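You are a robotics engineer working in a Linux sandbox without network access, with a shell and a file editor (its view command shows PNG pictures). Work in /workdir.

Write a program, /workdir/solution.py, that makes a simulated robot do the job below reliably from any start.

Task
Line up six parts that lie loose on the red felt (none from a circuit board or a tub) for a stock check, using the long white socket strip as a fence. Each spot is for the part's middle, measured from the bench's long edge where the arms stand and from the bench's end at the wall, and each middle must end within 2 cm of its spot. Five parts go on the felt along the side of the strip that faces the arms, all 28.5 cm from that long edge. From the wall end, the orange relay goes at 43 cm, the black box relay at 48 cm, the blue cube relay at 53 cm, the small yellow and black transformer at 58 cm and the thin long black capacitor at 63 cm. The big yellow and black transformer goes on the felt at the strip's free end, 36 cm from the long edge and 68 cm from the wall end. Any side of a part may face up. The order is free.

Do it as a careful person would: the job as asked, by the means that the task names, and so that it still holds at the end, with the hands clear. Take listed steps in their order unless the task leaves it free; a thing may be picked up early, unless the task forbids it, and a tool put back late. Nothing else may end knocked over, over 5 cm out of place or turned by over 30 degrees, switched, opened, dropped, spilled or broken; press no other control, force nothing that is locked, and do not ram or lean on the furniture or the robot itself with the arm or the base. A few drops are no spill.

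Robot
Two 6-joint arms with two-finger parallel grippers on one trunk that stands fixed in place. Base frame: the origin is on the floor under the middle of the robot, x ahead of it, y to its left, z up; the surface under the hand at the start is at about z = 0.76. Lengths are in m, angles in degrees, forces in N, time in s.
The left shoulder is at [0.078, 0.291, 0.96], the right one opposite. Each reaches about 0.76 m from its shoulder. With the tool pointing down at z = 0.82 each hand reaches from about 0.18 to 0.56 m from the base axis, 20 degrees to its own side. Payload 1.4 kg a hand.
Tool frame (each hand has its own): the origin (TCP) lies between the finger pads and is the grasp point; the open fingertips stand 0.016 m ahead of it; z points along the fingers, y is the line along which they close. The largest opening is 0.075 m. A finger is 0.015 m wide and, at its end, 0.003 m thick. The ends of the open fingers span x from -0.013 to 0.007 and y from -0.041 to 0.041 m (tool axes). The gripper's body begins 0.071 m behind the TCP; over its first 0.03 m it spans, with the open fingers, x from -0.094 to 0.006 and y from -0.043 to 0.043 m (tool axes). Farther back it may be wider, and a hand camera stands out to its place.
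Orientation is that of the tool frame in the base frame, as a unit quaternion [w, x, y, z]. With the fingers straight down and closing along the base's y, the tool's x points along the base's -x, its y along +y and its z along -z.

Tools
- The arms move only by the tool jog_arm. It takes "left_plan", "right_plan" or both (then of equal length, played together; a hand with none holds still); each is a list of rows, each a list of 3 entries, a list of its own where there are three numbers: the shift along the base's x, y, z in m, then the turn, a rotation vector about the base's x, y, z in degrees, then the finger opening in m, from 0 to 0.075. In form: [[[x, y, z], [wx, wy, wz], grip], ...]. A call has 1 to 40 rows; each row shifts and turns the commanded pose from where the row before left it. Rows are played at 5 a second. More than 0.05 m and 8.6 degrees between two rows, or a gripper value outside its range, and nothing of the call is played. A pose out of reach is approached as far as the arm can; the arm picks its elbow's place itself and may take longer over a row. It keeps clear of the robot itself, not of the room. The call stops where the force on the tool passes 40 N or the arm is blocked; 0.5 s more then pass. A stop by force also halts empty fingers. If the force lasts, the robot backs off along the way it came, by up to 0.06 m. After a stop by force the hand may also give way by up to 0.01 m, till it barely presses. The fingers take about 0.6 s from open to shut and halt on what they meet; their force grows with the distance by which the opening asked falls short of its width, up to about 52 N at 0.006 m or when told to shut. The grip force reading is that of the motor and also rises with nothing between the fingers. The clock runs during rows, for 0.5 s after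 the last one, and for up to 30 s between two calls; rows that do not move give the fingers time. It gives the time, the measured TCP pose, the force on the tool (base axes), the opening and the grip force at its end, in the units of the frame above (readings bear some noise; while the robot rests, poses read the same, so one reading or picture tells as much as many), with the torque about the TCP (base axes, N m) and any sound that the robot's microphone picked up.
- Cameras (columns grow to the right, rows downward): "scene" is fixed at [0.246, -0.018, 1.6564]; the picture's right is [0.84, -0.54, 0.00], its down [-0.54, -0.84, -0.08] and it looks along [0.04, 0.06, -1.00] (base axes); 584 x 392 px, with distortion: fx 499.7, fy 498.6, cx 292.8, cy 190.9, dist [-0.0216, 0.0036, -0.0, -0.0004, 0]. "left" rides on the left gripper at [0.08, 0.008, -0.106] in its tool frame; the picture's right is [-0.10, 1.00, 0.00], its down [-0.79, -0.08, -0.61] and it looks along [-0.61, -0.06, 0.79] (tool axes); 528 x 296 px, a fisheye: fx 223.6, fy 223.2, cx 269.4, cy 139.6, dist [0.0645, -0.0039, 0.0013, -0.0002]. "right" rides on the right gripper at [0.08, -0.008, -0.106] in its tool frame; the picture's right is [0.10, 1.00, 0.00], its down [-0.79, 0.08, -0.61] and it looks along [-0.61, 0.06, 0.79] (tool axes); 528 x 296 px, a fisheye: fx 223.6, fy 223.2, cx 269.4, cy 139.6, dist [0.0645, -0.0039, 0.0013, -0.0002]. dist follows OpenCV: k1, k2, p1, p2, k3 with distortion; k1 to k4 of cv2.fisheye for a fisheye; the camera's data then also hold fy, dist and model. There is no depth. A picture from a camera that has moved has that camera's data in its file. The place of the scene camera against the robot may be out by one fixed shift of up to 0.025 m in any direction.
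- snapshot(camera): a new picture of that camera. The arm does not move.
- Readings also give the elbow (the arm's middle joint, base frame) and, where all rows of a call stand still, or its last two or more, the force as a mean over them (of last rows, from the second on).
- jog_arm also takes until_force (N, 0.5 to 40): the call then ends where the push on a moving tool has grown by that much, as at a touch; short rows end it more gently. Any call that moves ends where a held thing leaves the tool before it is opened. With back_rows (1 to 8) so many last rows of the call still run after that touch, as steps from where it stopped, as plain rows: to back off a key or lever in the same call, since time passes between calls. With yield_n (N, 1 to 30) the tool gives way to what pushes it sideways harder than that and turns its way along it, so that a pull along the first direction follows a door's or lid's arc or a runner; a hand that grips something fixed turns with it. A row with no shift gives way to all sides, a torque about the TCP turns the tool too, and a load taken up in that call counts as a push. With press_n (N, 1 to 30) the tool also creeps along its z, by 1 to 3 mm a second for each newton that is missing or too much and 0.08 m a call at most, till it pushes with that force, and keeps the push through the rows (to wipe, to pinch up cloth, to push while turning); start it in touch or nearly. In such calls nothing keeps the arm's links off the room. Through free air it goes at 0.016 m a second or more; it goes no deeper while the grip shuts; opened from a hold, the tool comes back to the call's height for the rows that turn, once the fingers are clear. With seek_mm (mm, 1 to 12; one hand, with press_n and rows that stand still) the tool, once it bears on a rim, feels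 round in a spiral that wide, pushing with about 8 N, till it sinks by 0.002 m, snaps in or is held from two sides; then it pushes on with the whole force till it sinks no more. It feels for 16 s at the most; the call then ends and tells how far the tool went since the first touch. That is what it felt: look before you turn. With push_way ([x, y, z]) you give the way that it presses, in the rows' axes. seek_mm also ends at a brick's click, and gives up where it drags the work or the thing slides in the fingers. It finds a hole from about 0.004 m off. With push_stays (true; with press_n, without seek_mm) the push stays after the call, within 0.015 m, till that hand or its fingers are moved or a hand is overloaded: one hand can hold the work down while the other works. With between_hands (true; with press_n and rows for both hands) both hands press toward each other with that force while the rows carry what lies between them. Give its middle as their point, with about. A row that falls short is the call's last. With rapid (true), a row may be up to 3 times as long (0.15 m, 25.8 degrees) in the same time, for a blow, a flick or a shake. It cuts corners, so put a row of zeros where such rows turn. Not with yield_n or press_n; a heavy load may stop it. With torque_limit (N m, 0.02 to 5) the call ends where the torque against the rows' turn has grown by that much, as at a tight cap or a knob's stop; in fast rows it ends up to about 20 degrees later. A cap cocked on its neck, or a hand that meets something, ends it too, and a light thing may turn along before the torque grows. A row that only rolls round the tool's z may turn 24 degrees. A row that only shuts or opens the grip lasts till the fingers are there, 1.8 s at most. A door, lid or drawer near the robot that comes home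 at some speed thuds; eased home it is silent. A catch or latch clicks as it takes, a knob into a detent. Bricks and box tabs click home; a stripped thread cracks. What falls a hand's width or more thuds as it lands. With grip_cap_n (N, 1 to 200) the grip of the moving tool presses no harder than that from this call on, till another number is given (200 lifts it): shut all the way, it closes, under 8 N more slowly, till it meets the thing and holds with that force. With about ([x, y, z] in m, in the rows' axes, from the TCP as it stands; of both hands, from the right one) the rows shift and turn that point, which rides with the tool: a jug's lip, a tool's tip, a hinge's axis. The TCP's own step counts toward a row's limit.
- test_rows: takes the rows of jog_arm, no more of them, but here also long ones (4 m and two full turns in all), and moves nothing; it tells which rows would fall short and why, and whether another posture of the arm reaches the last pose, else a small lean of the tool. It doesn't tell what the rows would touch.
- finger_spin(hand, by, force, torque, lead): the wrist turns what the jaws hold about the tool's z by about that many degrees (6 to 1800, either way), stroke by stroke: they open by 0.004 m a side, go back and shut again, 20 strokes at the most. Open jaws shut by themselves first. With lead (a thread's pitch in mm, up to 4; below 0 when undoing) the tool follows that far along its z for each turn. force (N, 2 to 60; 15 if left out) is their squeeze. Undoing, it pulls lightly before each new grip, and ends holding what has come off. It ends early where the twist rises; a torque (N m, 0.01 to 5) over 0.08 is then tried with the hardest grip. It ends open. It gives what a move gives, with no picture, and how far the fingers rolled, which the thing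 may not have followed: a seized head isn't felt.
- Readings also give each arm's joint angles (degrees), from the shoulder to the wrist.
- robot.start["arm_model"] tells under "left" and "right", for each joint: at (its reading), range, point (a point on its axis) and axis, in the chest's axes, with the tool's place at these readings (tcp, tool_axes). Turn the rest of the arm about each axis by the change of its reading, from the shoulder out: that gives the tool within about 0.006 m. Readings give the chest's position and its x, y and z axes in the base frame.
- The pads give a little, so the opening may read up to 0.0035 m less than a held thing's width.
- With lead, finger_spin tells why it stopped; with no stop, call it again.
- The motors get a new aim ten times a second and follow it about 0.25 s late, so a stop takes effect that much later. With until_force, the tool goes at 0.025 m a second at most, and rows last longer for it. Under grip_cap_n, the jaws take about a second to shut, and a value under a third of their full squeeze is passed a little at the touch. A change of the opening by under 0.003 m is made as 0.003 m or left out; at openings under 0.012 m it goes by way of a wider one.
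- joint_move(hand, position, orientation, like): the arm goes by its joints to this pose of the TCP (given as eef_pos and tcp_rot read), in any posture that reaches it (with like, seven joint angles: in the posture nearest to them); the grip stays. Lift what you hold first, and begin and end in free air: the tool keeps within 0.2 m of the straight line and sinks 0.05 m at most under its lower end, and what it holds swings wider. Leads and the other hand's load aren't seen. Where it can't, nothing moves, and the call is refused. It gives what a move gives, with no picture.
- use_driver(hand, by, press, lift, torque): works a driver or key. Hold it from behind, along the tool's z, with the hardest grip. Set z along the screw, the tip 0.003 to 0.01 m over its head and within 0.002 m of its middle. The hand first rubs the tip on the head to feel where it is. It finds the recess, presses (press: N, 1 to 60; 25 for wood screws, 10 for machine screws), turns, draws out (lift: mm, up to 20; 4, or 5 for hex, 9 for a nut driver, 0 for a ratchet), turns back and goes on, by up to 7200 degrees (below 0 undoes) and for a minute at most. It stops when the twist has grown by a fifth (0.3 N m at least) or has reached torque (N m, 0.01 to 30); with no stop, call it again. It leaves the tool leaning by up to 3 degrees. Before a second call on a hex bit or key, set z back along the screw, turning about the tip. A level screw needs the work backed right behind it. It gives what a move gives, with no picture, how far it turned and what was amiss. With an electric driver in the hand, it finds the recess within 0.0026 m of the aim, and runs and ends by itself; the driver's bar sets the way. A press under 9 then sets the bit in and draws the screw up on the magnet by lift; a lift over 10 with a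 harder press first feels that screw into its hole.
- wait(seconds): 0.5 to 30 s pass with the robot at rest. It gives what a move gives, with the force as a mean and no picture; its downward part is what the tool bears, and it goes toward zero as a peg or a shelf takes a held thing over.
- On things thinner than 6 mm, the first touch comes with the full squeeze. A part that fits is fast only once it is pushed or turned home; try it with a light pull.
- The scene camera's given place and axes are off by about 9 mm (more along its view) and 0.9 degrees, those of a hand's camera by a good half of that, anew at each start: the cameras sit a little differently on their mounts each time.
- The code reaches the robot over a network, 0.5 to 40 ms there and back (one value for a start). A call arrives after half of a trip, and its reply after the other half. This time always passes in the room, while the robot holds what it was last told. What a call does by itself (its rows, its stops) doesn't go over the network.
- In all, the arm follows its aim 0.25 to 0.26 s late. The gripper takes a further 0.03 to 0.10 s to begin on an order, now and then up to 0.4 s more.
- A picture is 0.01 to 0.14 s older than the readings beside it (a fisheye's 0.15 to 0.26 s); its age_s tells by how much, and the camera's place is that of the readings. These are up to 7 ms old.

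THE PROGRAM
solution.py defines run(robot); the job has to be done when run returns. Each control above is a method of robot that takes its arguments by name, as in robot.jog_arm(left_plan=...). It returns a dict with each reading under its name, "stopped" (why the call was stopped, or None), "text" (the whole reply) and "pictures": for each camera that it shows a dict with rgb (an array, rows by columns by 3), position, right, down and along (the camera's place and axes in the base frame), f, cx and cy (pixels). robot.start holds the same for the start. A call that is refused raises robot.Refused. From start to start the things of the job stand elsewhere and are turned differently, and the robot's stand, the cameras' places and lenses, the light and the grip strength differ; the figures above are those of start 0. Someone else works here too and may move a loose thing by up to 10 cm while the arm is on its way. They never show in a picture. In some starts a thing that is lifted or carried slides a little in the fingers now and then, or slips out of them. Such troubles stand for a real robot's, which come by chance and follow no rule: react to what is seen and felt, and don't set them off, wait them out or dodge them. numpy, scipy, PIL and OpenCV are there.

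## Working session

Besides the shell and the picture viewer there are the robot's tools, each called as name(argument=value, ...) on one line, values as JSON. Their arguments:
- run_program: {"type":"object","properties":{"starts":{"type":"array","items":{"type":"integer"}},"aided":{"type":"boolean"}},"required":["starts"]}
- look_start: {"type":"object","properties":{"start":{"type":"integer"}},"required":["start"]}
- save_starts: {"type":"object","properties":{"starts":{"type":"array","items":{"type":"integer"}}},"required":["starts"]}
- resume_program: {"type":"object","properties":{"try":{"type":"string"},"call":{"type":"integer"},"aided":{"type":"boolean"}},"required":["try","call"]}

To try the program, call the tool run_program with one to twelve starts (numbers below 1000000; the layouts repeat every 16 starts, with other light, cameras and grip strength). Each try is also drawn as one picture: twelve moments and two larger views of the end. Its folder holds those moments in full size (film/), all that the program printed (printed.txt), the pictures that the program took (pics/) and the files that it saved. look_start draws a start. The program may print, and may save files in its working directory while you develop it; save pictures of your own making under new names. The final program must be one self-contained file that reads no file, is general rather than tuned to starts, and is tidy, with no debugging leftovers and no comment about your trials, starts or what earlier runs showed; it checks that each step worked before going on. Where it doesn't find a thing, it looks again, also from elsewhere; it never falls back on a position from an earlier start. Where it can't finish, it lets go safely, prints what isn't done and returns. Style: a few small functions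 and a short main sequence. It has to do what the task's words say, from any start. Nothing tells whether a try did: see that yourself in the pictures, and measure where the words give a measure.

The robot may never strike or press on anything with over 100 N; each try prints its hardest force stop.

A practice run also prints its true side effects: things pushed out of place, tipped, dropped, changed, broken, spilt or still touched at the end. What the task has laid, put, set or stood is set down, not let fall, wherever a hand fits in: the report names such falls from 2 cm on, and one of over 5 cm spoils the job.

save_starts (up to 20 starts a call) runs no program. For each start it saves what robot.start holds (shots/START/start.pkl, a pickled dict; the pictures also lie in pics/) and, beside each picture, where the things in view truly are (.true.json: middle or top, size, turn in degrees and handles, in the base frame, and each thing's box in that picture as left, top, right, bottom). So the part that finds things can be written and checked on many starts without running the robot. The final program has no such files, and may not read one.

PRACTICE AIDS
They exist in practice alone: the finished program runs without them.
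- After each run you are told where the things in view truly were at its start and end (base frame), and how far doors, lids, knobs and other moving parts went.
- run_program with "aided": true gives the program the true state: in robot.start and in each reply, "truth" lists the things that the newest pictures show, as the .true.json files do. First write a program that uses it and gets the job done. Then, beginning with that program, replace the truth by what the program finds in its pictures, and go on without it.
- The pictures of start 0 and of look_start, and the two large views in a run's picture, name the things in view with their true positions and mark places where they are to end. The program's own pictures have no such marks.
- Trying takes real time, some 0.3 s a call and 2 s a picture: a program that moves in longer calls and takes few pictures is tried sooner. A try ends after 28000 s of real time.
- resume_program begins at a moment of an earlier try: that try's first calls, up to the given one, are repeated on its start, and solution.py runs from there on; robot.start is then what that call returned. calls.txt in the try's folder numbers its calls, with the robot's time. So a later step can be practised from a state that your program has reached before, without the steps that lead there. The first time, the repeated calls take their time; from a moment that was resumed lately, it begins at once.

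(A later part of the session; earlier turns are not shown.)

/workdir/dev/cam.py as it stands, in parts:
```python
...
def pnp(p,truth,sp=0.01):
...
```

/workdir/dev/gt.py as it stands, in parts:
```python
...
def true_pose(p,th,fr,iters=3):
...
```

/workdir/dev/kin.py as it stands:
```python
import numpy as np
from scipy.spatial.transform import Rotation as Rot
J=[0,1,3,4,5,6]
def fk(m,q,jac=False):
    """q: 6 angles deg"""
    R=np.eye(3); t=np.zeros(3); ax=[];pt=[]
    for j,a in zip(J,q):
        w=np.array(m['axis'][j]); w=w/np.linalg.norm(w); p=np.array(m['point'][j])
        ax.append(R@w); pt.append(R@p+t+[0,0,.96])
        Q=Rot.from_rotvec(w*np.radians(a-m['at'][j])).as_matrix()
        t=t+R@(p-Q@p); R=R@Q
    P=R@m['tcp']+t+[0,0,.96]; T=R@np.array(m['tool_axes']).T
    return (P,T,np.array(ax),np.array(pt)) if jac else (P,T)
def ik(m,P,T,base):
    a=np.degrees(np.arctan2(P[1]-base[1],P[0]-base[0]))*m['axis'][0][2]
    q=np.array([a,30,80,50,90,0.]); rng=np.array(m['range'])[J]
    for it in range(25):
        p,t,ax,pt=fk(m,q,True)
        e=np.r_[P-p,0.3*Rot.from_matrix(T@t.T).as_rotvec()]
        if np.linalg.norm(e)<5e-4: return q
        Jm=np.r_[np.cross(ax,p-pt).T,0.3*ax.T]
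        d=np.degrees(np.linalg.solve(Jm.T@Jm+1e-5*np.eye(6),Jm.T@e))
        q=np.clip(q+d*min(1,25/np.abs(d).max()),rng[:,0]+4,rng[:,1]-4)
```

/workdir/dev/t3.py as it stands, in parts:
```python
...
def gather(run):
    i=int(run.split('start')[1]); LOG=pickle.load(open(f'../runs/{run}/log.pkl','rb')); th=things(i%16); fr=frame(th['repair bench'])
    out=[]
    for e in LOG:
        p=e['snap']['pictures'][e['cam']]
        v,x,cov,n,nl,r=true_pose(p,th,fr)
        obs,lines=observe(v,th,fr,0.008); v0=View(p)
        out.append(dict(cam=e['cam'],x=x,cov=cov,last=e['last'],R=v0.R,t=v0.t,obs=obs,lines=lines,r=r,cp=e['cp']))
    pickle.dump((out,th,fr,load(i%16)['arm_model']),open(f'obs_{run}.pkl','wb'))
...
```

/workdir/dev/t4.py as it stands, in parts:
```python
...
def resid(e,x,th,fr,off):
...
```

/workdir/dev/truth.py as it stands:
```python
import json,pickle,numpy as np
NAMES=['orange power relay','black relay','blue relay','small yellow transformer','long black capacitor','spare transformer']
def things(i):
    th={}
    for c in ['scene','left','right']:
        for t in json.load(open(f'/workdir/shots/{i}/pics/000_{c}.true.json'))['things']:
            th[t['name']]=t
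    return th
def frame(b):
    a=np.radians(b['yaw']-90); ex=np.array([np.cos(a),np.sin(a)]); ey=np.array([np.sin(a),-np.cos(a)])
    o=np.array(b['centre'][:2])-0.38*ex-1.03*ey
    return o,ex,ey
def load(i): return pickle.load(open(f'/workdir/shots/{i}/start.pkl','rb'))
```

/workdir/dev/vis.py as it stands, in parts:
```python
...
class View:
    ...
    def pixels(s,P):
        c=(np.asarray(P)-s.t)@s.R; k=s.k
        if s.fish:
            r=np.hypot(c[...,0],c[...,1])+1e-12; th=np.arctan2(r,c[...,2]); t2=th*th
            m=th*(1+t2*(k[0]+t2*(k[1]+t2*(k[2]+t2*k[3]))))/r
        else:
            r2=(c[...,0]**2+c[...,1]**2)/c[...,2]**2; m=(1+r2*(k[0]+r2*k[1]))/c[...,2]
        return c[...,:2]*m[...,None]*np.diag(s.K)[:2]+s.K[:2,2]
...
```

```bash
cd /workdir/dev; cat > t5.py <<'E'
from t4 import *
SIG=np.radians([.5,1,1,3.5,2,2.5])
def pose(m,q,p):
    P,T=fk(m,q+np.degrees(p[:6]*SIG)); return P+p[6:9]*.02,T
for run in sys.argv[1:]:
    out,th,fr,m=pickle.load(open(f'obs_{run}.pkl','rb')); N=[n for n in th if any(o[0]==n for e in out for o in e['obs'])]
    for s in('left','right'):
      E=[e for e in out if e['cam']==s and e['r']<.6 and len(e['obs'])>=3]
      if len(E)<5: continue
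      for e in E:
          e['q']=np.array(e['last'][s+'_joint angles'])[J]; P,T=fk(m[s],e['q']); e['mR']=T.T@e['R']; e['mt']=(e['t']-P)@T; e['P']=P
      def xs(p):
          X=[]
          for e in E:
              P,T=pose(m[s],e['q'],p); R=T@Rot.from_rotvec(p[9:12]*np.radians(.4)).as_matrix()@e['mR']; t=P+T@(e['mt']+p[12:15]*.003)
              X.append(np.r_[Rot.from_matrix(R@e['R'].T).as_rotvec(),t-e['t']])
          return X
      def res(p):
          off={k:p[15+2*i:17+2*i]*.001 for i,k in enumerate(N)}
          return np.concatenate([p]+[resid(e,x,th,fr,off) for e,x in zip(E,xs(p))])
      S=least_squares(res,np.zeros(15+2*len(N)),loss='cauchy',f_scale=2); p=S.x
      print(run,s,len(E),'cost %.0f'%S.cost,'dq',np.degrees(p[:6]*SIG),'shift',p[6:9]*20,'mount',p[9:12]*.4,p[12:15]*3,'off',p[15:])
      err=np.array([pose(m[s],e['q'],p)[0]-e['P'] for e in E])*1000
      print('   tcp err first',err[0],'mean',err.mean(0),'sd',err.std(0),'max',abs(err).max(0))
      off={k:p[15+2*i:17+2*i]*.001 for i,k in enumerate(N)}; D=[]
      for e,x in zip(E,xs(p)):
          sg=np.r_[[np.radians(.5)]*3,[.002]*3]
          d=least_squares(lambda d:np.r_[d,resid(e,x+d*sg,th,fr,off)],np.zeros(6),loss='cauchy').x*sg
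          T=fk(m[s],e['q'])[1]; D.append(np.r_[np.degrees(d[:3])@T,d[3:]@T*1000])
      print('   per-view sd (tool axes)',np.std(D,0).round(2).tolist())
E
python3 t5.py 003_start0 005_start4 005_start5 005_start12 005_start7
```

```text
003_start0 left 13 cost 270 dq [-0.2 -0.4  0.4  0.7  0.8 -0. ] shift [  2.7 -11.7  -7.6] mount [ 0.  -0.3 -0.1] [ 9.8  8.7 -5.3] off [-4.9 -0.6 -0.3 -1.  -1.6  0.3 -1.7  0.7 -0.2  0.1  1.7  0.5]
   tcp err first [ -2.7 -10.2  -6.7] mean [ 0.4 -7.1 -6.5] sd [1.5 1.4 0.5] max [ 2.7 10.3  7.7]
   per-view sd (tool axes) [0.15, 0.26, 0.65, 1.44, 2.09, 1.6]
003_start0 right 9 cost 139 dq [ 0.2  2.6  0.5  3.2 -0.4  3.9] shift [29.9 -2.6 13.6] mount [ 0.2 -0.3  0.1] [ 2.4 -1.2  4.6] off [-2.1  0.4  1.7 -0.5  0.8  0.3  0.1 -0.2  1.8  0.2  4.2  0.8]
   tcp err first [13.8 -3.4  4.3] mean [13.2 -7.9  0.3] sd [2.  6.5 3.7] max [15.7 14.   6.7]
   per-view sd (tool axes) [0.29, 0.24, 0.44, 0.92, 2.54, 1.65]
005_start4 left 13 cost 92 dq [ 0.2 -0.6  0.4  7.   2.   0.9] shift [ 27.4  -1.5 -12.7] mount [-0.3  0.3  0.1] [  4.6  -3.1 -10.9] off [ 0.3 -0.6 -1.1 -0.6 -0.9  0.6 -1.   1.6 -0.5 -0.4  0.   0. ]
   tcp err first [-1.8  8.5 -4.9] mean [ 0.8 14.4 -9.6] sd [3.1 4.  4.2] max [ 8.1 21.2 17.4]
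   per-view sd (tool axes) [0.1, 0.12, 0.15, 0.55, 0.81, 0.72]
005_start4 right 18 cost 274 dq [-0.   0.5 -0.1 -3.2  0.9 -1.9] shift [-13.9   0.6   1.2] mount [-0.3 -0.6 -0.1] [-0.7  0.3  4.8] off [ 1.8  0.1 -0.3  0.5 -0.5 -0.8  0.3  0.3 -0.2 -0.1  0.  -1.1]
   tcp err first [-1.2  5.1 -3.4] mean [-1.1  6.9 -0.6] sd [1.7 1.2 1.3] max [6.  8.9 3.4]
   per-view sd (tool axes) [0.12, 0.8, 0.13, 4.65, 0.47, 1.29]
005_start5 left 21 cost 157 dq [ 0.2 -0.1  0.6 -0.3  1.5  2.6] shift [ 2.7 -0.5  0.1] mount [-0.4 -0.2 -0.1] [-1.1  2.5  0.1] off [-0.   2.1 -1.  -1.6 -0.8  0.4 -0.3  0.8 -0.4 -0.7  0.6 -1.6]
   tcp err first [ 3.3  0.8 -2.6] mean [ 1.8  1.8 -2. ] sd [0.9 0.7 0.5] max [3.3 3.6 2.7]
   per-view sd (tool axes) [0.09, 0.12, 0.14, 0.59, 0.63, 0.49]
005_start5 right 14 cost 101 dq [-0.4  0.8 -0.2  3.9 -1.2  3.9] shift [14.4 -7.3 -5.6] mount [ 0.3 -0.4  0.2] [  8.9  -5.3 -16.7] off [ 0.7  3.  -0.5  0.3  0.2 -0.9  0.5  0.4 -0.1 -0.  -2.1 -1.1]
   tcp err first [  1.  -10.   -5.3] mean [  1.1 -15.2  -8.6] sd [2.1 2.6 1.9] max [ 4.7 19.4 12.3]
   per-view sd (tool axes) [0.11, 0.12, 0.11, 0.86, 0.75, 0.49]
005_start12 left 19 cost 158 dq [-0.1 -0.   0.6 -0.5 -0.9 -3.4] shift [ 2.  -0.6  0.5] mount [ 0.7 -0.3 -0. ] [  1.9   5.  -12.3] off [-0.5  2.3 -1.1 -0.9 -0.7  1.1 -0.5  1.4 -0.3 -0.1 -0.  -1.6]
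   tcp err first [ 0.7  0.3 -1.7] mean [ 1.9 -0.2 -2. ] sd [0.9 1.  0.3] max [3.7 2.  2.5]
   per-view sd (tool axes) [0.11, 0.12, 0.14, 0.7, 0.53, 0.59]
005_start12 right 20 cost 167 dq [ 0.2  0.9  0.1 -4.7 -0.1 -2.6] shift [-17.2  -1.6   5.3] mount [-0.4 -0.  -0.1] [-5.9  0.6  1.5] off [ 0.2  2.4 -0.5  0.1 -0.5 -0.4  0.3  0.3  0.2 -0.5 -0.1 -0.1]
   tcp err first [-1.6  7.6 -2.8] mean [-4.  11.3 -0.4] sd [2.6 1.6 1.8] max [ 7.7 13.6  3.4]
   per-view sd (tool axes) [0.11, 0.16, 0.13, 0.83, 0.53, 0.44]
005_start7 right 19 cost 129 dq [-0.4  0.2  0.4  1.6 -2.4 -1.3] shift [ 9.4 -6.2  0.6] mount [ 0.1 -0.3 -0.1] [ 4.2  8.9 -6.6] off [ 0.6  3.1  0.1  1.1 -0.8 -0.1  0.4  0.2  0.1 -0.8  0.1 -2.4]
   tcp err first [ 1.8 -0.9 -0.4] mean [ 0.1 -4.6 -2.1] sd [0.8 1.4 1.3] max [1.8 6.6 5.6]
   per-view sd (tool axes) [0.09, 0.11, 0.16, 0.6, 0.61, 0.69]
```

```bash
cd /workdir/dev; cat > t6.py <<'E'
from gt import *
from kin import *
from truth import *
import sys
np.set_printoptions(precision=1,suppress=True,linewidth=190)
ims=[]
for run in sys.argv[1:]:
    LOG=pickle.load(open(f'../runs/{run}/log.pkl','rb'))
    for s in('left','right'):
        E=[e for e in LOG if e['cam']==s]; V=[View(e['snap']['pictures'][s]) for e in E]
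        if len(V)<5: continue
        sil=np.percentile([v.solid for v in V],25,axis=0)
        e=E[0]; r=e['last'][s+'_tcp_rot']; T=Rot.from_quat([r[1],r[2],r[3],r[0]]).as_matrix(); P=np.array(e['last'][s+'_eef_pos']); v=V[0]
        M=np.array([[.007,-.039,.016],[.007,.039,.016]]); pred=v.pixels(M@T.T+P); tips=[]
        for u in pred:
            x0,y0=int(u[0])-22,int(u[1])-22; w=cv2.resize(sil[y0:y0+44,x0:x0+44].astype('f4'),None,fx=4,fy=4)>0.5
            yy,xx=np.nonzero(w); k=yy<yy.min()+8; tips.append([x0+(xx[k].mean()+.5)/4-.5,y0+(yy.min()+.5)/4-.5])
        tips=np.array(tips); t0=v.t.copy()
        def res(d): v.t=t0+T@d; return (v.pixels(M@T.T+P)-tips).ravel()
        S=least_squares(res,np.zeros(3)); print(run,s,pred.ravel(),tips.ravel(),'mount',S.x*1000,S.fun)
        ims.append(cv2.resize(sil[90:190,170:370],None,fx=2,fy=2)*255)
cv2.imwrite('t.png',np.vstack([np.hstack(ims[k:k+3]) for k in(0,3,6)]))
E
python3 t6.py 003_start0 005_start4 005_start5 005_start12 005_start7
```

```text
003_start0 left [207.1 118.3 326.7 108.3] [207.8 132.6 325.1 122.9] mount [9.2 1.3 3.1] [-0.  -0.2  0.   0.2]
003_start0 right [210.5 108.1 330.1 118.3] [203.1 109.9 326.3 119.1] mount [-1.1  3.8  4. ] [ 0.  -0.5 -0.   0.5]
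005_start4 left [209.8 116.3 330.3 106.2] [213.  124.6 329.  115.4] mount [ 7.8  0.1 -1.7] [ 0.   0.1 -0.  -0.1]
005_start4 right [209.3 108.1 329.1 118.1] [205.6 116.1 332.4 126.6] mount [-0.1  0.1  9.9] [-0.   0.1  0.  -0.1]
005_start5 left [209.9 119.3 329.7 109.3] [201.1 121.4 325.1 110.4] mount [-2.4  4.2  5.2] [-0.  -0.2  0.   0.2]
005_start5 right [209.7 107.1 331.9 117.3] [221.3 114.4 332.8 123.9] mount [10.4 -5.5 -8.8] [-0.   0.1  0.  -0.1]
005_start12 left [209.6 119.7 329.1 109.9] [208.1 113.9 322.9 104.9] mount [-0.1  2.7 -7.2] [ 0.   0.4 -0.  -0.4]
005_start12 right [210.6 107.4 330.6 117.5] [203.6 105.9 330.8 116.1] mount [-4.7  2.6  6.5] [ 0.  -0.2 -0.   0.2]
005_start7 right [208.5 107.5 328.4 117.7] [197.4 109.6 315.7 120.1] mount [ 3.   7.9 -0.9] [-0.   0.4  0.  -0.4][ WARN:0@1.677] global loadsave.cpp:1063 imwrite_ Unsupported depth image for selected encoder is fallbacked to CV_8U.
```

```bash
cd /workdir/dev; cat > t7.py <<'E'
from gt import *
from truth import *
np.set_printoptions(precision=1,suppress=True,linewidth=190)
LOG=pickle.load(open('../runs/005_start12/log.pkl','rb')); th=things(12); fr=frame(th['repair bench']); o,ex,ey=fr
def grid(im,a0,b0,res,step,sa=1):
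    for k in range(-100,200):
        c=int((k*step-a0)/res)
        if 0<=c<im.shape[1]: cv2.line(im,(c,0),(c,im.shape[0]),(0,200,0),1); cv2.putText(im,'%g'%round(k*step*100,1),(c+1,12),0,.42,(0,255,255))
        c=int((k*step-b0)/res)
        if 0<=c<im.shape[0]: cv2.line(im,(0,c),(im.shape[1],c),(0,200,0),1); cv2.putText(im,'%g'%round(k*step*100,1),(0,c-1),0,.42,(0,255,255))
    return im
def plane(v,org,A,B,a0,a1,b0,b1,res,step):
    a,b=np.meshgrid(np.arange(a0,a1,res),np.arange(b0,b1,res)); u=v.pixels(org+a[...,None]*A+b[...,None]*B).astype('f4')
    im=(255*(v.p['rgb'][:,:,::-1]/255.)**0.7).astype('u1')
    return grid(cv2.remap(im,u[...,0],u[...,1],cv2.INTER_CUBIC),a0,b0,res,step)
O=np.r_[o,.76];U=np.r_[ex,0];V=np.r_[ey,0];Z=np.array([0,0,1.])
vs=true_pose(LOG[2]['snap']['pictures']['scene'],th,fr)[0]
vr=true_pose(LOG[1]['snap']['pictures']['right'],th,fr)[0]
a=plane(vr,O,V,U,.5,.72,.26,.44,.0004,.02)
b=plane(vr,O+.315*U,V,-Z,.5,.72,-.1,.08,.0004,.02)
e=LOG[1]; v=View(e['snap']['pictures']['right']); r=e['last']['right_tcp_rot']; T=Rot.from_quat([r[1],r[2],r[3],r[0]]).as_matrix(); P=np.array(e['last']['right_eef_pos'])
v.t=v.t+T@[-.0047,.0026,.0065]
c=plane(v,P+T[:,0]*.006,T[:,1],T[:,2],-.0,.11,-.085,.025,.11/450,.01)
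top=np.hstack([a[:450],b[:450],c[:450]])
import cam
ims=[]
for i,z in((12,.90),(19,.90),(2,.90)):
    p=load(i)['pictures']['scene']; x=cam.pnp(p,json.load(open(f'../shots/{i}/pics/000_scene.true.json'))['things'])[0]
    v=View(p); v.R=Rot.from_rotvec(x[:3]).as_matrix()@v.R; v.t=v.t+x[3:]
    ims.append(plane(v,Z*z,np.array([0,1.,0]),np.array([1.,0,0]),-.5,.5,-.15,.35,.00195,.05))
bot=np.hstack(ims); W=max(top.shape[1],bot.shape[1])
cv2.imwrite('t.png',np.vstack([np.pad(m,((0,0),(0,W-m.shape[1]),(0,0))) for m in(top,bot)]))
E
python3 t7.py
```

```text
(no output)
```

View /workdir/dev/t.png

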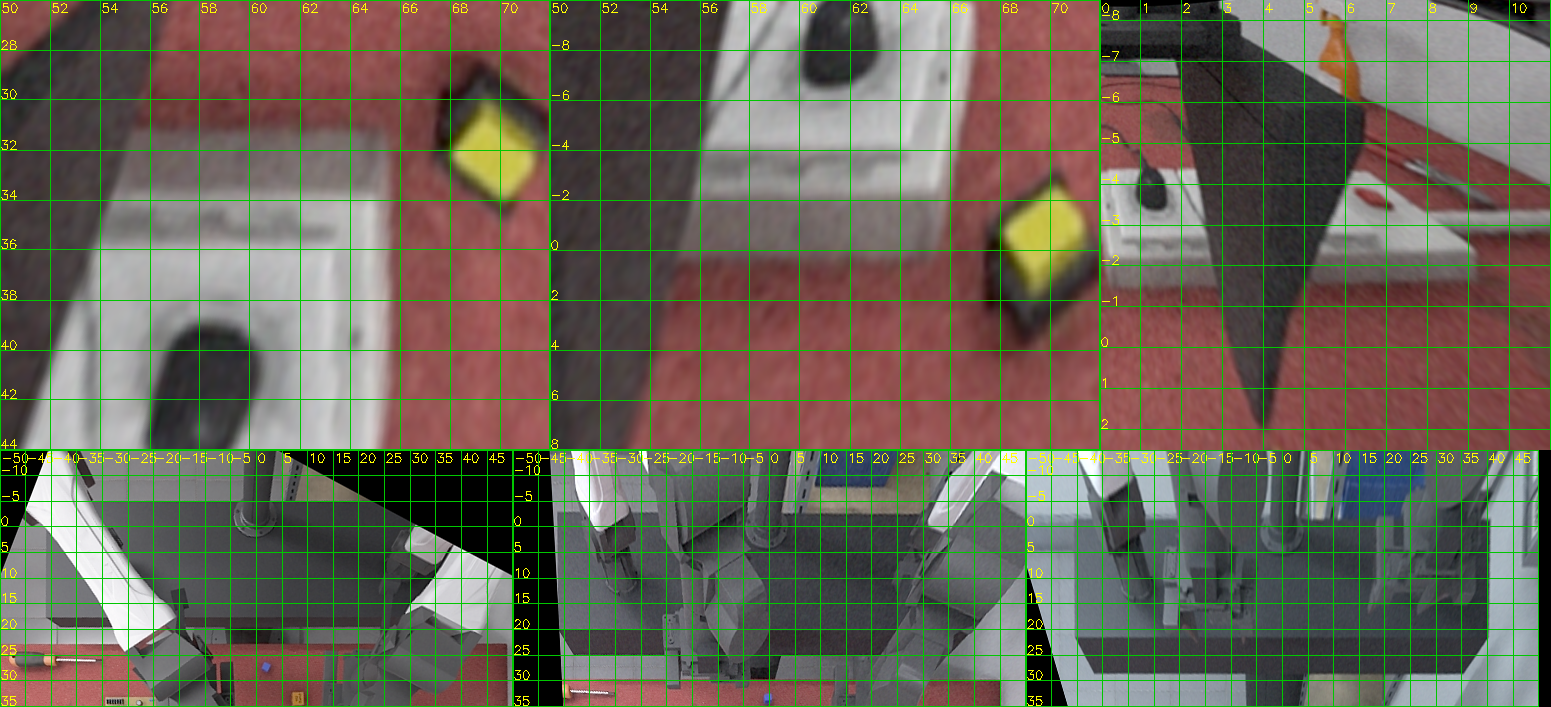

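```bash
cd /workdir; ls; ls dev runs; cat dev/kin.py dev/base.py dev/truth.py
```

```text
dev
pics
runs
shots
solution.py
start0
dev:
base.py
cam.py
e1.py
e2.py
gt.py
gt_003_start0.pkl
kin.py
m_left0.png
m_left1.png
m_right0.png
m_right1.png
m_scene0.png
m_scene1.png
m_scene2.png
m_scene3.png
mont.py
obs_003_start0.pkl
obs_005_start12.pkl
obs_005_start4.pkl
obs_005_start5.pkl
obs_005_start7.pkl
t.png
t1.py
t2.py
t3.py
t4.py
t5.py
t6.py
t7.py
truth.py
vis.py

runs:
002_start7
003_start0
005_start12
005_start4
005_start5
005_start7
import numpy as np
from scipy.spatial.transform import Rotation as Rot
J=[0,1,3,4,5,6]
def fk(m,q,jac=False):
    """q: 6 angles deg"""
    R=np.eye(3); t=np.zeros(3); ax=[];pt=[]
    for j,a in zip(J,q):
        w=np.array(m['axis'][j]); w=w/np.linalg.norm(w); p=np.array(m['point'][j])
        ax.append(R@w); pt.append(R@p+t+[0,0,.96])
        Q=Rot.from_rotvec(w*np.radians(a-m['at'][j])).as_matrix()
        t=t+R@(p-Q@p); R=R@Q
    P=R@m['tcp']+t+[0,0,.96]; T=R@np.array(m['tool_axes']).T
    return (P,T,np.array(ax),np.array(pt)) if jac else (P,T)
def ik(m,P,T,base):
    a=np.degrees(np.arctan2(P[1]-base[1],P[0]-base[0]))*m['axis'][0][2]
    q=np.array([a,30,80,50,90,0.]); rng=np.array(m['range'])[J]
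    for it in range(25):
        p,t,ax,pt=fk(m,q,True)
        e=np.r_[P-p,0.3*Rot.from_matrix(T@t.T).as_rotvec()]
        if np.linalg.norm(e)<5e-4: return q
        Jm=np.r_[np.cross(ax,p-pt).T,0.3*ax.T]
        d=np.degrees(np.linalg.solve(Jm.T@Jm+1e-5*np.eye(6),Jm.T@e))
        q=np.clip(q+d*min(1,25/np.abs(d).max()),rng[:,0]+4,rng[:,1]-4)
import numpy as np, pickle, time
from scipy.spatial.transform import Rotation as Rot
DOWN = np.diag([-1.0, 1.0, -1.0])
def tool_rot(yaw, lean):
    return Rot.from_euler('z', yaw, degrees=True).as_matrix() @ Rot.from_euler('y', -lean, degrees=True).as_matrix() @ DOWN
def qmat(q): return Rot.from_quat([q[1], q[2], q[3], q[0]]).as_matrix()
LOG=[]
class Arm:
    def __init__(s, robot, side):
        s.robot, s.side = robot, side
        s.last = robot.start
        s.cp = np.array(robot.start[side+'_eef_pos']); s.cR = qmat(robot.start[side+'_tcp_rot']); s.grip=0.075
    def pos(s): return np.array(s.last[s.side+'_eef_pos'])
    def rot(s): return qmat(s.last[s.side+'_tcp_rot'])
    def go(s, p, R, grip=None, step=0.03, tag='', hold=0, **kw):
        if grip is not None: s.grip=grip
        d=np.array(p)-s.cp; w=Rot.from_matrix(R@s.cR.T).as_rotvec(degrees=True)
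        n=int(max(1,np.ceil(np.linalg.norm(d)/step),np.ceil(np.linalg.norm(w)/8)))
        rows=[[(d/n).tolist(),(w/n).tolist(),s.grip]]*n+[[[0,0,0],[0,0,0],s.grip]]*hold
        t=time.time()
        s.last=s.robot.jog_arm(**{s.side+'_plan':rows},**kw)
        s.cp=np.array(p,float); s.cR=R
        e=Rot.from_matrix(s.rot()@R.T).as_rotvec(degrees=True)
        print(tag,s.side,'t%.1f'%s.last['time_s'],'cmd',s.cp.round(4),'err mm',((s.pos()-s.cp)*1000).round(1),'rot',e.round(1),'F',s.last[s.side+'_wrist_force'],s.last['stopped'],list(s.last.get('pictures',{})),'%.1fs'%(time.time()-t))
        return s.last
    def snap(s,cam=None,tag=''):
        r=s.robot.snapshot(camera=cam or s.side)
        LOG.append(dict(tag=tag,side=s.side,cam=cam or s.side,cp=s.cp.copy(),cR=s.cR.copy(),last={k:v for k,v in s.last.items() if k!='pictures'},snap=r))
        return r
def save(): pickle.dump(LOG,open('log.pkl','wb'))
import json,pickle,numpy as np
NAMES=['orange power relay','black relay','blue relay','small yellow transformer','long black capacitor','spare transformer']
def things(i):
    th={}
    for c in ['scene','left','right']:
        for t in json.load(open(f'/workdir/shots/{i}/pics/000_{c}.true.json'))['things']:
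            th[t['name']]=t
    return th
def frame(b):
    a=np.radians(b['yaw']-90); ex=np.array([np.cos(a),np.sin(a)]); ey=np.array([np.sin(a),-np.cos(a)])
    o=np.array(b['centre'][:2])-0.38*ex-1.03*ey
    return o,ex,ey
def load(i): return pickle.load(open(f'/workdir/shots/{i}/start.pkl','rb'))
```

```bash
cd /workdir; cat dev/vis.py dev/gt.py; cat dev/t5.py; cat dev/t6.py
```

```text
import itertools
import cv2, numpy as np
from scipy.spatial.transform import Rotation as Rot
from scipy.optimize import least_squares
FELT=0.76
SIZES={'orange power relay':(0.029,0.025,0.020),'black relay':(0.019,0.015,0.014),'blue relay':(0.016,0.015,0.015),
 'small yellow transformer':(0.015,0.012,0.013),'long black capacitor':(0.031,0.0125,0.0125),'spare transformer':(0.035,0.028,0.026)}
def outline_points(name,size):
    if 'capacitor' in name:
        a=np.linspace(0,2*np.pi,12,endpoint=False)
        return np.array([[e,np.cos(t)/2,np.sin(t)/2] for e in(-.5,.5) for t in a])*size
    return np.array(list(itertools.product((-.5,.5),repeat=3)))*size
def yawm(a):
    c,s=np.cos(a),np.sin(a); return np.array([[c,-s,0],[s,c,0],[0,0,1]])
class View:
    def __init__(s,p):
        s.p=p; s.R=np.array([p['right'],p['down'],p['along']],float).T; s.R=Rot.from_matrix(s.R).as_matrix(); s.t=np.array(p['position'],float)
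        s.K=np.array([[p['f'],0,p['cx']],[0,p['fy'],p['cy']],[0,0,1]]); s.k=np.array(p['dist'],float); s.fish=p['model']=='fisheye'
        r,g,b=cv2.split(cv2.GaussianBlur(p['rgb'].astype('f4'),(0,0),0.6))
        w=((g<0.66*r)&(g-b<0.14*r)&(r>25)).astype('f4')
        level=cv2.blur(cv2.blur(w*(r-g),(25,25)),(25,25))+1e-3*60
        level/=cv2.blur(cv2.blur(w,(25,25)),(25,25))+1e-3
        s.level=level
        ramp=lambda v,a,b:np.clip((v-a)/(b-a),0,1)
        s.solid=ramp((r-g)/level,0.6,0.15)
        s.warm=ramp((g-b)/level,0.12,0.42)
        s.blue=ramp((b-np.maximum(r,g))/level,0.05,0.35)*ramp(b/(r+1),1.2,1.5)
        s.orange=s.warm*ramp(g/(r+1),0.88,0.78)
        s.yellow=s.warm*ramp(g/(r+1),0.78,0.86)
        s.dark=s.solid*(1-s.blue)*(1-s.orange)
    def pixels(s,P):
        c=(np.asarray(P)-s.t)@s.R; k=s.k
        if s.fish:
            r=np.hypot(c[...,0],c[...,1])+1e-12; th=np.arctan2(r,c[...,2]); t2=th*th
            m=th*(1+t2*(k[0]+t2*(k[1]+t2*(k[2]+t2*k[3]))))/r
        else:
            r2=(c[...,0]**2+c[...,1]**2)/c[...,2]**2; m=(1+r2*(k[0]+r2*k[1]))/c[...,2]
        return c[...,:2]*m[...,None]*np.diag(s.K)[:2]+s.K[:2,2]
    def rays(s,px):
        px=np.asarray(px,float).reshape(-1,1,2)
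        n=(cv2.fisheye.undistortPoints if s.fish else cv2.undistortPoints)(px,s.K,s.k)[:,0]
        d=np.c_[n,np.ones(len(n))]; return d/np.linalg.norm(d,axis=1,keepdims=True)
    def onto(s,d,z):
        return s.t+d*((z-s.t[2])/d[...,2])[...,None]
    def ground(s,px,z=FELT): return s.onto(s.rays(px)@s.R.T,z)
    def patch(s,img,c,half,res,z):
        g=np.arange(-half,half+1)*res; X,Y=np.meshgrid(c[0]+g,c[1]+g)
        u=s.pixels(np.dstack([X,Y,0*X+z])).astype('f4')
        return cv2.remap(img,u[...,0],u[...,1],cv2.INTER_LINEAR)
    def layer(s,name): return s.orange if 'orange' in name else s.blue if 'blue' in name else s.dark
def fit(v,name,seed,reach=0.012,size=None,grow=0.0):
    size=np.array(SIZES[name] if size is None else size); z=FELT+size[2]/2; pts=outline_points(name,size+grow)
    c=np.array([seed[0],seed[1],z]); res=size[0]/40
    for it in range(2):
        outl=[(v.onto(pts@yawm(a).T+c-v.t,z)-c)[:,:2]/res for a in np.radians(np.arange(0,180,5))]
        h=int(np.abs(outl).max())+2; m=int(reach/res) if it==0 else 4
        if h>200: return None
        P=v.patch(v.layer(name),c,h+m,res,z)-0.5
        best=[]
        for o in outl:
            T=np.zeros((2*h+1,2*h+1),'u1'); cv2.fillConvexPoly(T,cv2.convexHull(np.round((o+h)*16).astype('i4')),1,cv2.LINE_8,4)
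            S=cv2.matchTemplate(P,T.astype('f4'),cv2.TM_CCORR)
            S=cv2.GaussianBlur(S,(0,0),1.0,borderType=cv2.BORDER_REPLICATE)
            W=np.clip(S-S.max()+0.01*T.sum(),0,None); yy,xx=np.indices(S.shape)
            best.append((S.max(),(W*xx).sum()/W.sum()-m,(W*yy).sum()/W.sum()-m,T))
        sc=np.array([b[0] for b in best]); k=int(np.argmax(sc+0.5*np.roll(sc,1)+0.5*np.roll(sc,-1))); _,dx,dy,T=best[k]
        c=c+[dx*res,dy*res,0]
    P=v.patch(v.layer(name),c,h+8,res,z); T=np.pad(T,8)
    ring=cv2.dilate(T,np.ones((17,17)))-cv2.dilate(T,np.ones((7,7)))
    return dict(c=c,yaw=5*k,inside=P[T>0].mean(),ring=P[ring>0].mean(),score=sc[k]*res*res)
from vis import *
import copy
def felt_edge(v,a,b,inward,reach=0.03):
    """pixels where the felt ends near the line a-b"""
    n=int(np.linalg.norm(b-a)/0.01); s=np.arange(-reach,reach,0.0005)
    P=np.linspace(a,b,n)[:,None]+s[None,:,None]*inward; P=np.dstack([P,np.full(P.shape[:2],FELT)])
    u=v.pixels(P).astype('f4')
    r,g,bb=cv2.split(v.p['rgb'].astype('f4')); red=(r-g)/v.level
    R=cv2.remap(red,u[...,0],u[...,1],cv2.INTER_LINEAR,borderValue=np.nan)
    ok=cv2.remap(v.valid(),u[...,0],u[...,1],cv2.INTER_NEAREST).min(1)>0
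    out=[]
    for k in np.where(ok)[0]:
        f=R[k]
        if not np.isfinite(f).all() or f[:10].mean()>0.25 or f[-10:].mean()<0.6: continue
        i=np.argmax(f>0.45)
        if i<8 or i>len(f)-20: continue
        h=0.5*(f[i+6:i+16].mean()+f[max(0,i-16):i-5].mean()); i=np.argmax(f>h)
        if i<1 or f[i+8:].min()<0.4: continue
        w=(h-f[i-1])/(f[i]-f[i-1]); out.append(u[k,i-1]*(1-w)+u[k,i]*w)
    return np.array(out).reshape(-1,2)
def valid(s):
    h,w=s.level.shape; m=np.ones((h,w),'u1')
    if s.fish:
        yy,xx=np.indices((h,w)); m[np.hypot(xx-s.K[0,2],yy-s.K[1,2])>258]=0
        cv2.fillPoly(m,[np.array([[200,112],[335,112],[440,215],[400,296],[130,296],[90,215]])],0)
    return m
View.valid=valid
def true_pose(p,th,fr,iters=3):
    v=View(p); R0,t0=v.R.copy(),v.t.copy(); o,ex,ey=fr; x=np.zeros(6)
    for it in range(iters):
        obs=[]
        for n in SIZES:
            c=np.array(th[n]['centre']); u=v.pixels(c)
            if not(8<u[0]<v.level.shape[1]-8 and 8<u[1]<v.level.shape[0]-8): continue
            f=fit(v,n,c,reach=[0.03,0.012,0.006][it])
            if f and f['ring']<0.05 and f['inside']>0.45:
                obs.append((np.r_[c[:2],f['c'][2]],v.pixels(f['c']),np.linalg.norm(c-v.t)))
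        lines=[]
        if it>0:
          if (v.t[:2]-o)@ex>0.005: lines.append((o,ey,v.rays(e)) if len(e:=felt_edge(v,o+0.03*ey,o+1.1*ey,ex,0.03))>3 else None)
          lines.append((o,ex,v.rays(e)) if len(e:=felt_edge(v,o+0.03*ex,o+0.6*ex,ey,0.03))>3 else None)
          lines=[l for l in lines if l]
        def res(x):
            v.R=Rot.from_rotvec(x[:3]).as_matrix()@R0; v.t=t0+x[3:]
            r=[x[:3]/0.06,x[3:]/0.015]
            for c,u,d in obs: r.append((v.pixels(c)-u)/(0.3+0.001*v.K[0,0]/d))
            for a,dr,rays in lines:
                nrm=np.cross(np.r_[a,FELT]-v.t,np.r_[dr,0]); nrm/=np.linalg.norm(nrm)
                r.append(rays@v.R.T@nrm*v.K[0,0]/0.8)
            return np.concatenate(r)
        s=least_squares(res,x,loss='soft_l1'); x=s.x; r=res(x)
    cov=np.linalg.inv(s.jac.T@s.jac)
    return v,x,cov,len(obs),[len(l[2]) for l in lines],np.sqrt(np.mean(r[6:]**2)) if len(r)>6 else 0
from t4 import *
SIG=np.radians([.5,1,1,3.5,2,2.5])
def pose(m,q,p):
    P,T=fk(m,q+np.degrees(p[:6]*SIG)); return P+p[6:9]*.02,T
for run in sys.argv[1:]:
    out,th,fr,m=pickle.load(open(f'obs_{run}.pkl','rb')); N=[n for n in th if any(o[0]==n for e in out for o in e['obs'])]
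    for s in('left','right'):
      E=[e for e in out if e['cam']==s and e['r']<.6 and len(e['obs'])>=3]
      if len(E)<5: continue
      for e in E:
          e['q']=np.array(e['last'][s+'_joint angles'])[J]; P,T=fk(m[s],e['q']); e['mR']=T.T@e['R']; e['mt']=(e['t']-P)@T; e['P']=P
      def xs(p):
          X=[]
          for e in E:
              P,T=pose(m[s],e['q'],p); R=T@Rot.from_rotvec(p[9:12]*np.radians(.4)).as_matrix()@e['mR']; t=P+T@(e['mt']+p[12:15]*.003)
              X.append(np.r_[Rot.from_matrix(R@e['R'].T).as_rotvec(),t-e['t']])
          return X
      def res(p):
          off={k:p[15+2*i:17+2*i]*.001 for i,k in enumerate(N)}
          return np.concatenate([p]+[resid(e,x,th,fr,off) for e,x in zip(E,xs(p))])
      S=least_squares(res,np.zeros(15+2*len(N)),loss='cauchy',f_scale=2); p=S.x
      print(run,s,len(E),'cost %.0f'%S.cost,'dq',np.degrees(p[:6]*SIG),'shift',p[6:9]*20,'mount',p[9:12]*.4,p[12:15]*3,'off',p[15:])
      err=np.array([pose(m[s],e['q'],p)[0]-e['P'] for e in E])*1000
      print('   tcp err first',err[0],'mean',err.mean(0),'sd',err.std(0),'max',abs(err).max(0))
      off={k:p[15+2*i:17+2*i]*.001 for i,k in enumerate(N)}; D=[]
      for e,x in zip(E,xs(p)):
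          sg=np.r_[[np.radians(.5)]*3,[.002]*3]
          d=least_squares(lambda d:np.r_[d,resid(e,x+d*sg,th,fr,off)],np.zeros(6),loss='cauchy').x*sg
          T=fk(m[s],e['q'])[1]; D.append(np.r_[np.degrees(d[:3])@T,d[3:]@T*1000])
      print('   per-view sd (tool axes)',np.std(D,0).round(2).tolist())
from gt import *
from kin import *
from truth import *
import sys
np.set_printoptions(precision=1,suppress=True,linewidth=190)
ims=[]
for run in sys.argv[1:]:
    LOG=pickle.load(open(f'../runs/{run}/log.pkl','rb'))
    for s in('left','right'):
        E=[e for e in LOG if e['cam']==s]; V=[View(e['snap']['pictures'][s]) for e in E]
        if len(V)<5: continue
        sil=np.percentile([v.solid for v in V],25,axis=0)
        e=E[0]; r=e['last'][s+'_tcp_rot']; T=Rot.from_quat([r[1],r[2],r[3],r[0]]).as_matrix(); P=np.array(e['last'][s+'_eef_pos']); v=V[0]
        M=np.array([[.007,-.039,.016],[.007,.039,.016]]); pred=v.pixels(M@T.T+P); tips=[]
        for u in pred:
            x0,y0=int(u[0])-22,int(u[1])-22; w=cv2.resize(sil[y0:y0+44,x0:x0+44].astype('f4'),None,fx=4,fy=4)>0.5
            yy,xx=np.nonzero(w); k=yy<yy.min()+8; tips.append([x0+(xx[k].mean()+.5)/4-.5,y0+(yy.min()+.5)/4-.5])
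        tips=np.array(tips); t0=v.t.copy()
        def res(d): v.t=t0+T@d; return (v.pixels(M@T.T+P)-tips).ravel()
        S=least_squares(res,np.zeros(3)); print(run,s,pred.ravel(),tips.ravel(),'mount',S.x*1000,S.fun)
        ims.append(cv2.resize(sil[90:190,170:370],None,fx=2,fy=2)*255)
cv2.imwrite('t.png',np.vstack([np.hstack(ims[k:k+3]) for k in(0,3,6)]))
```

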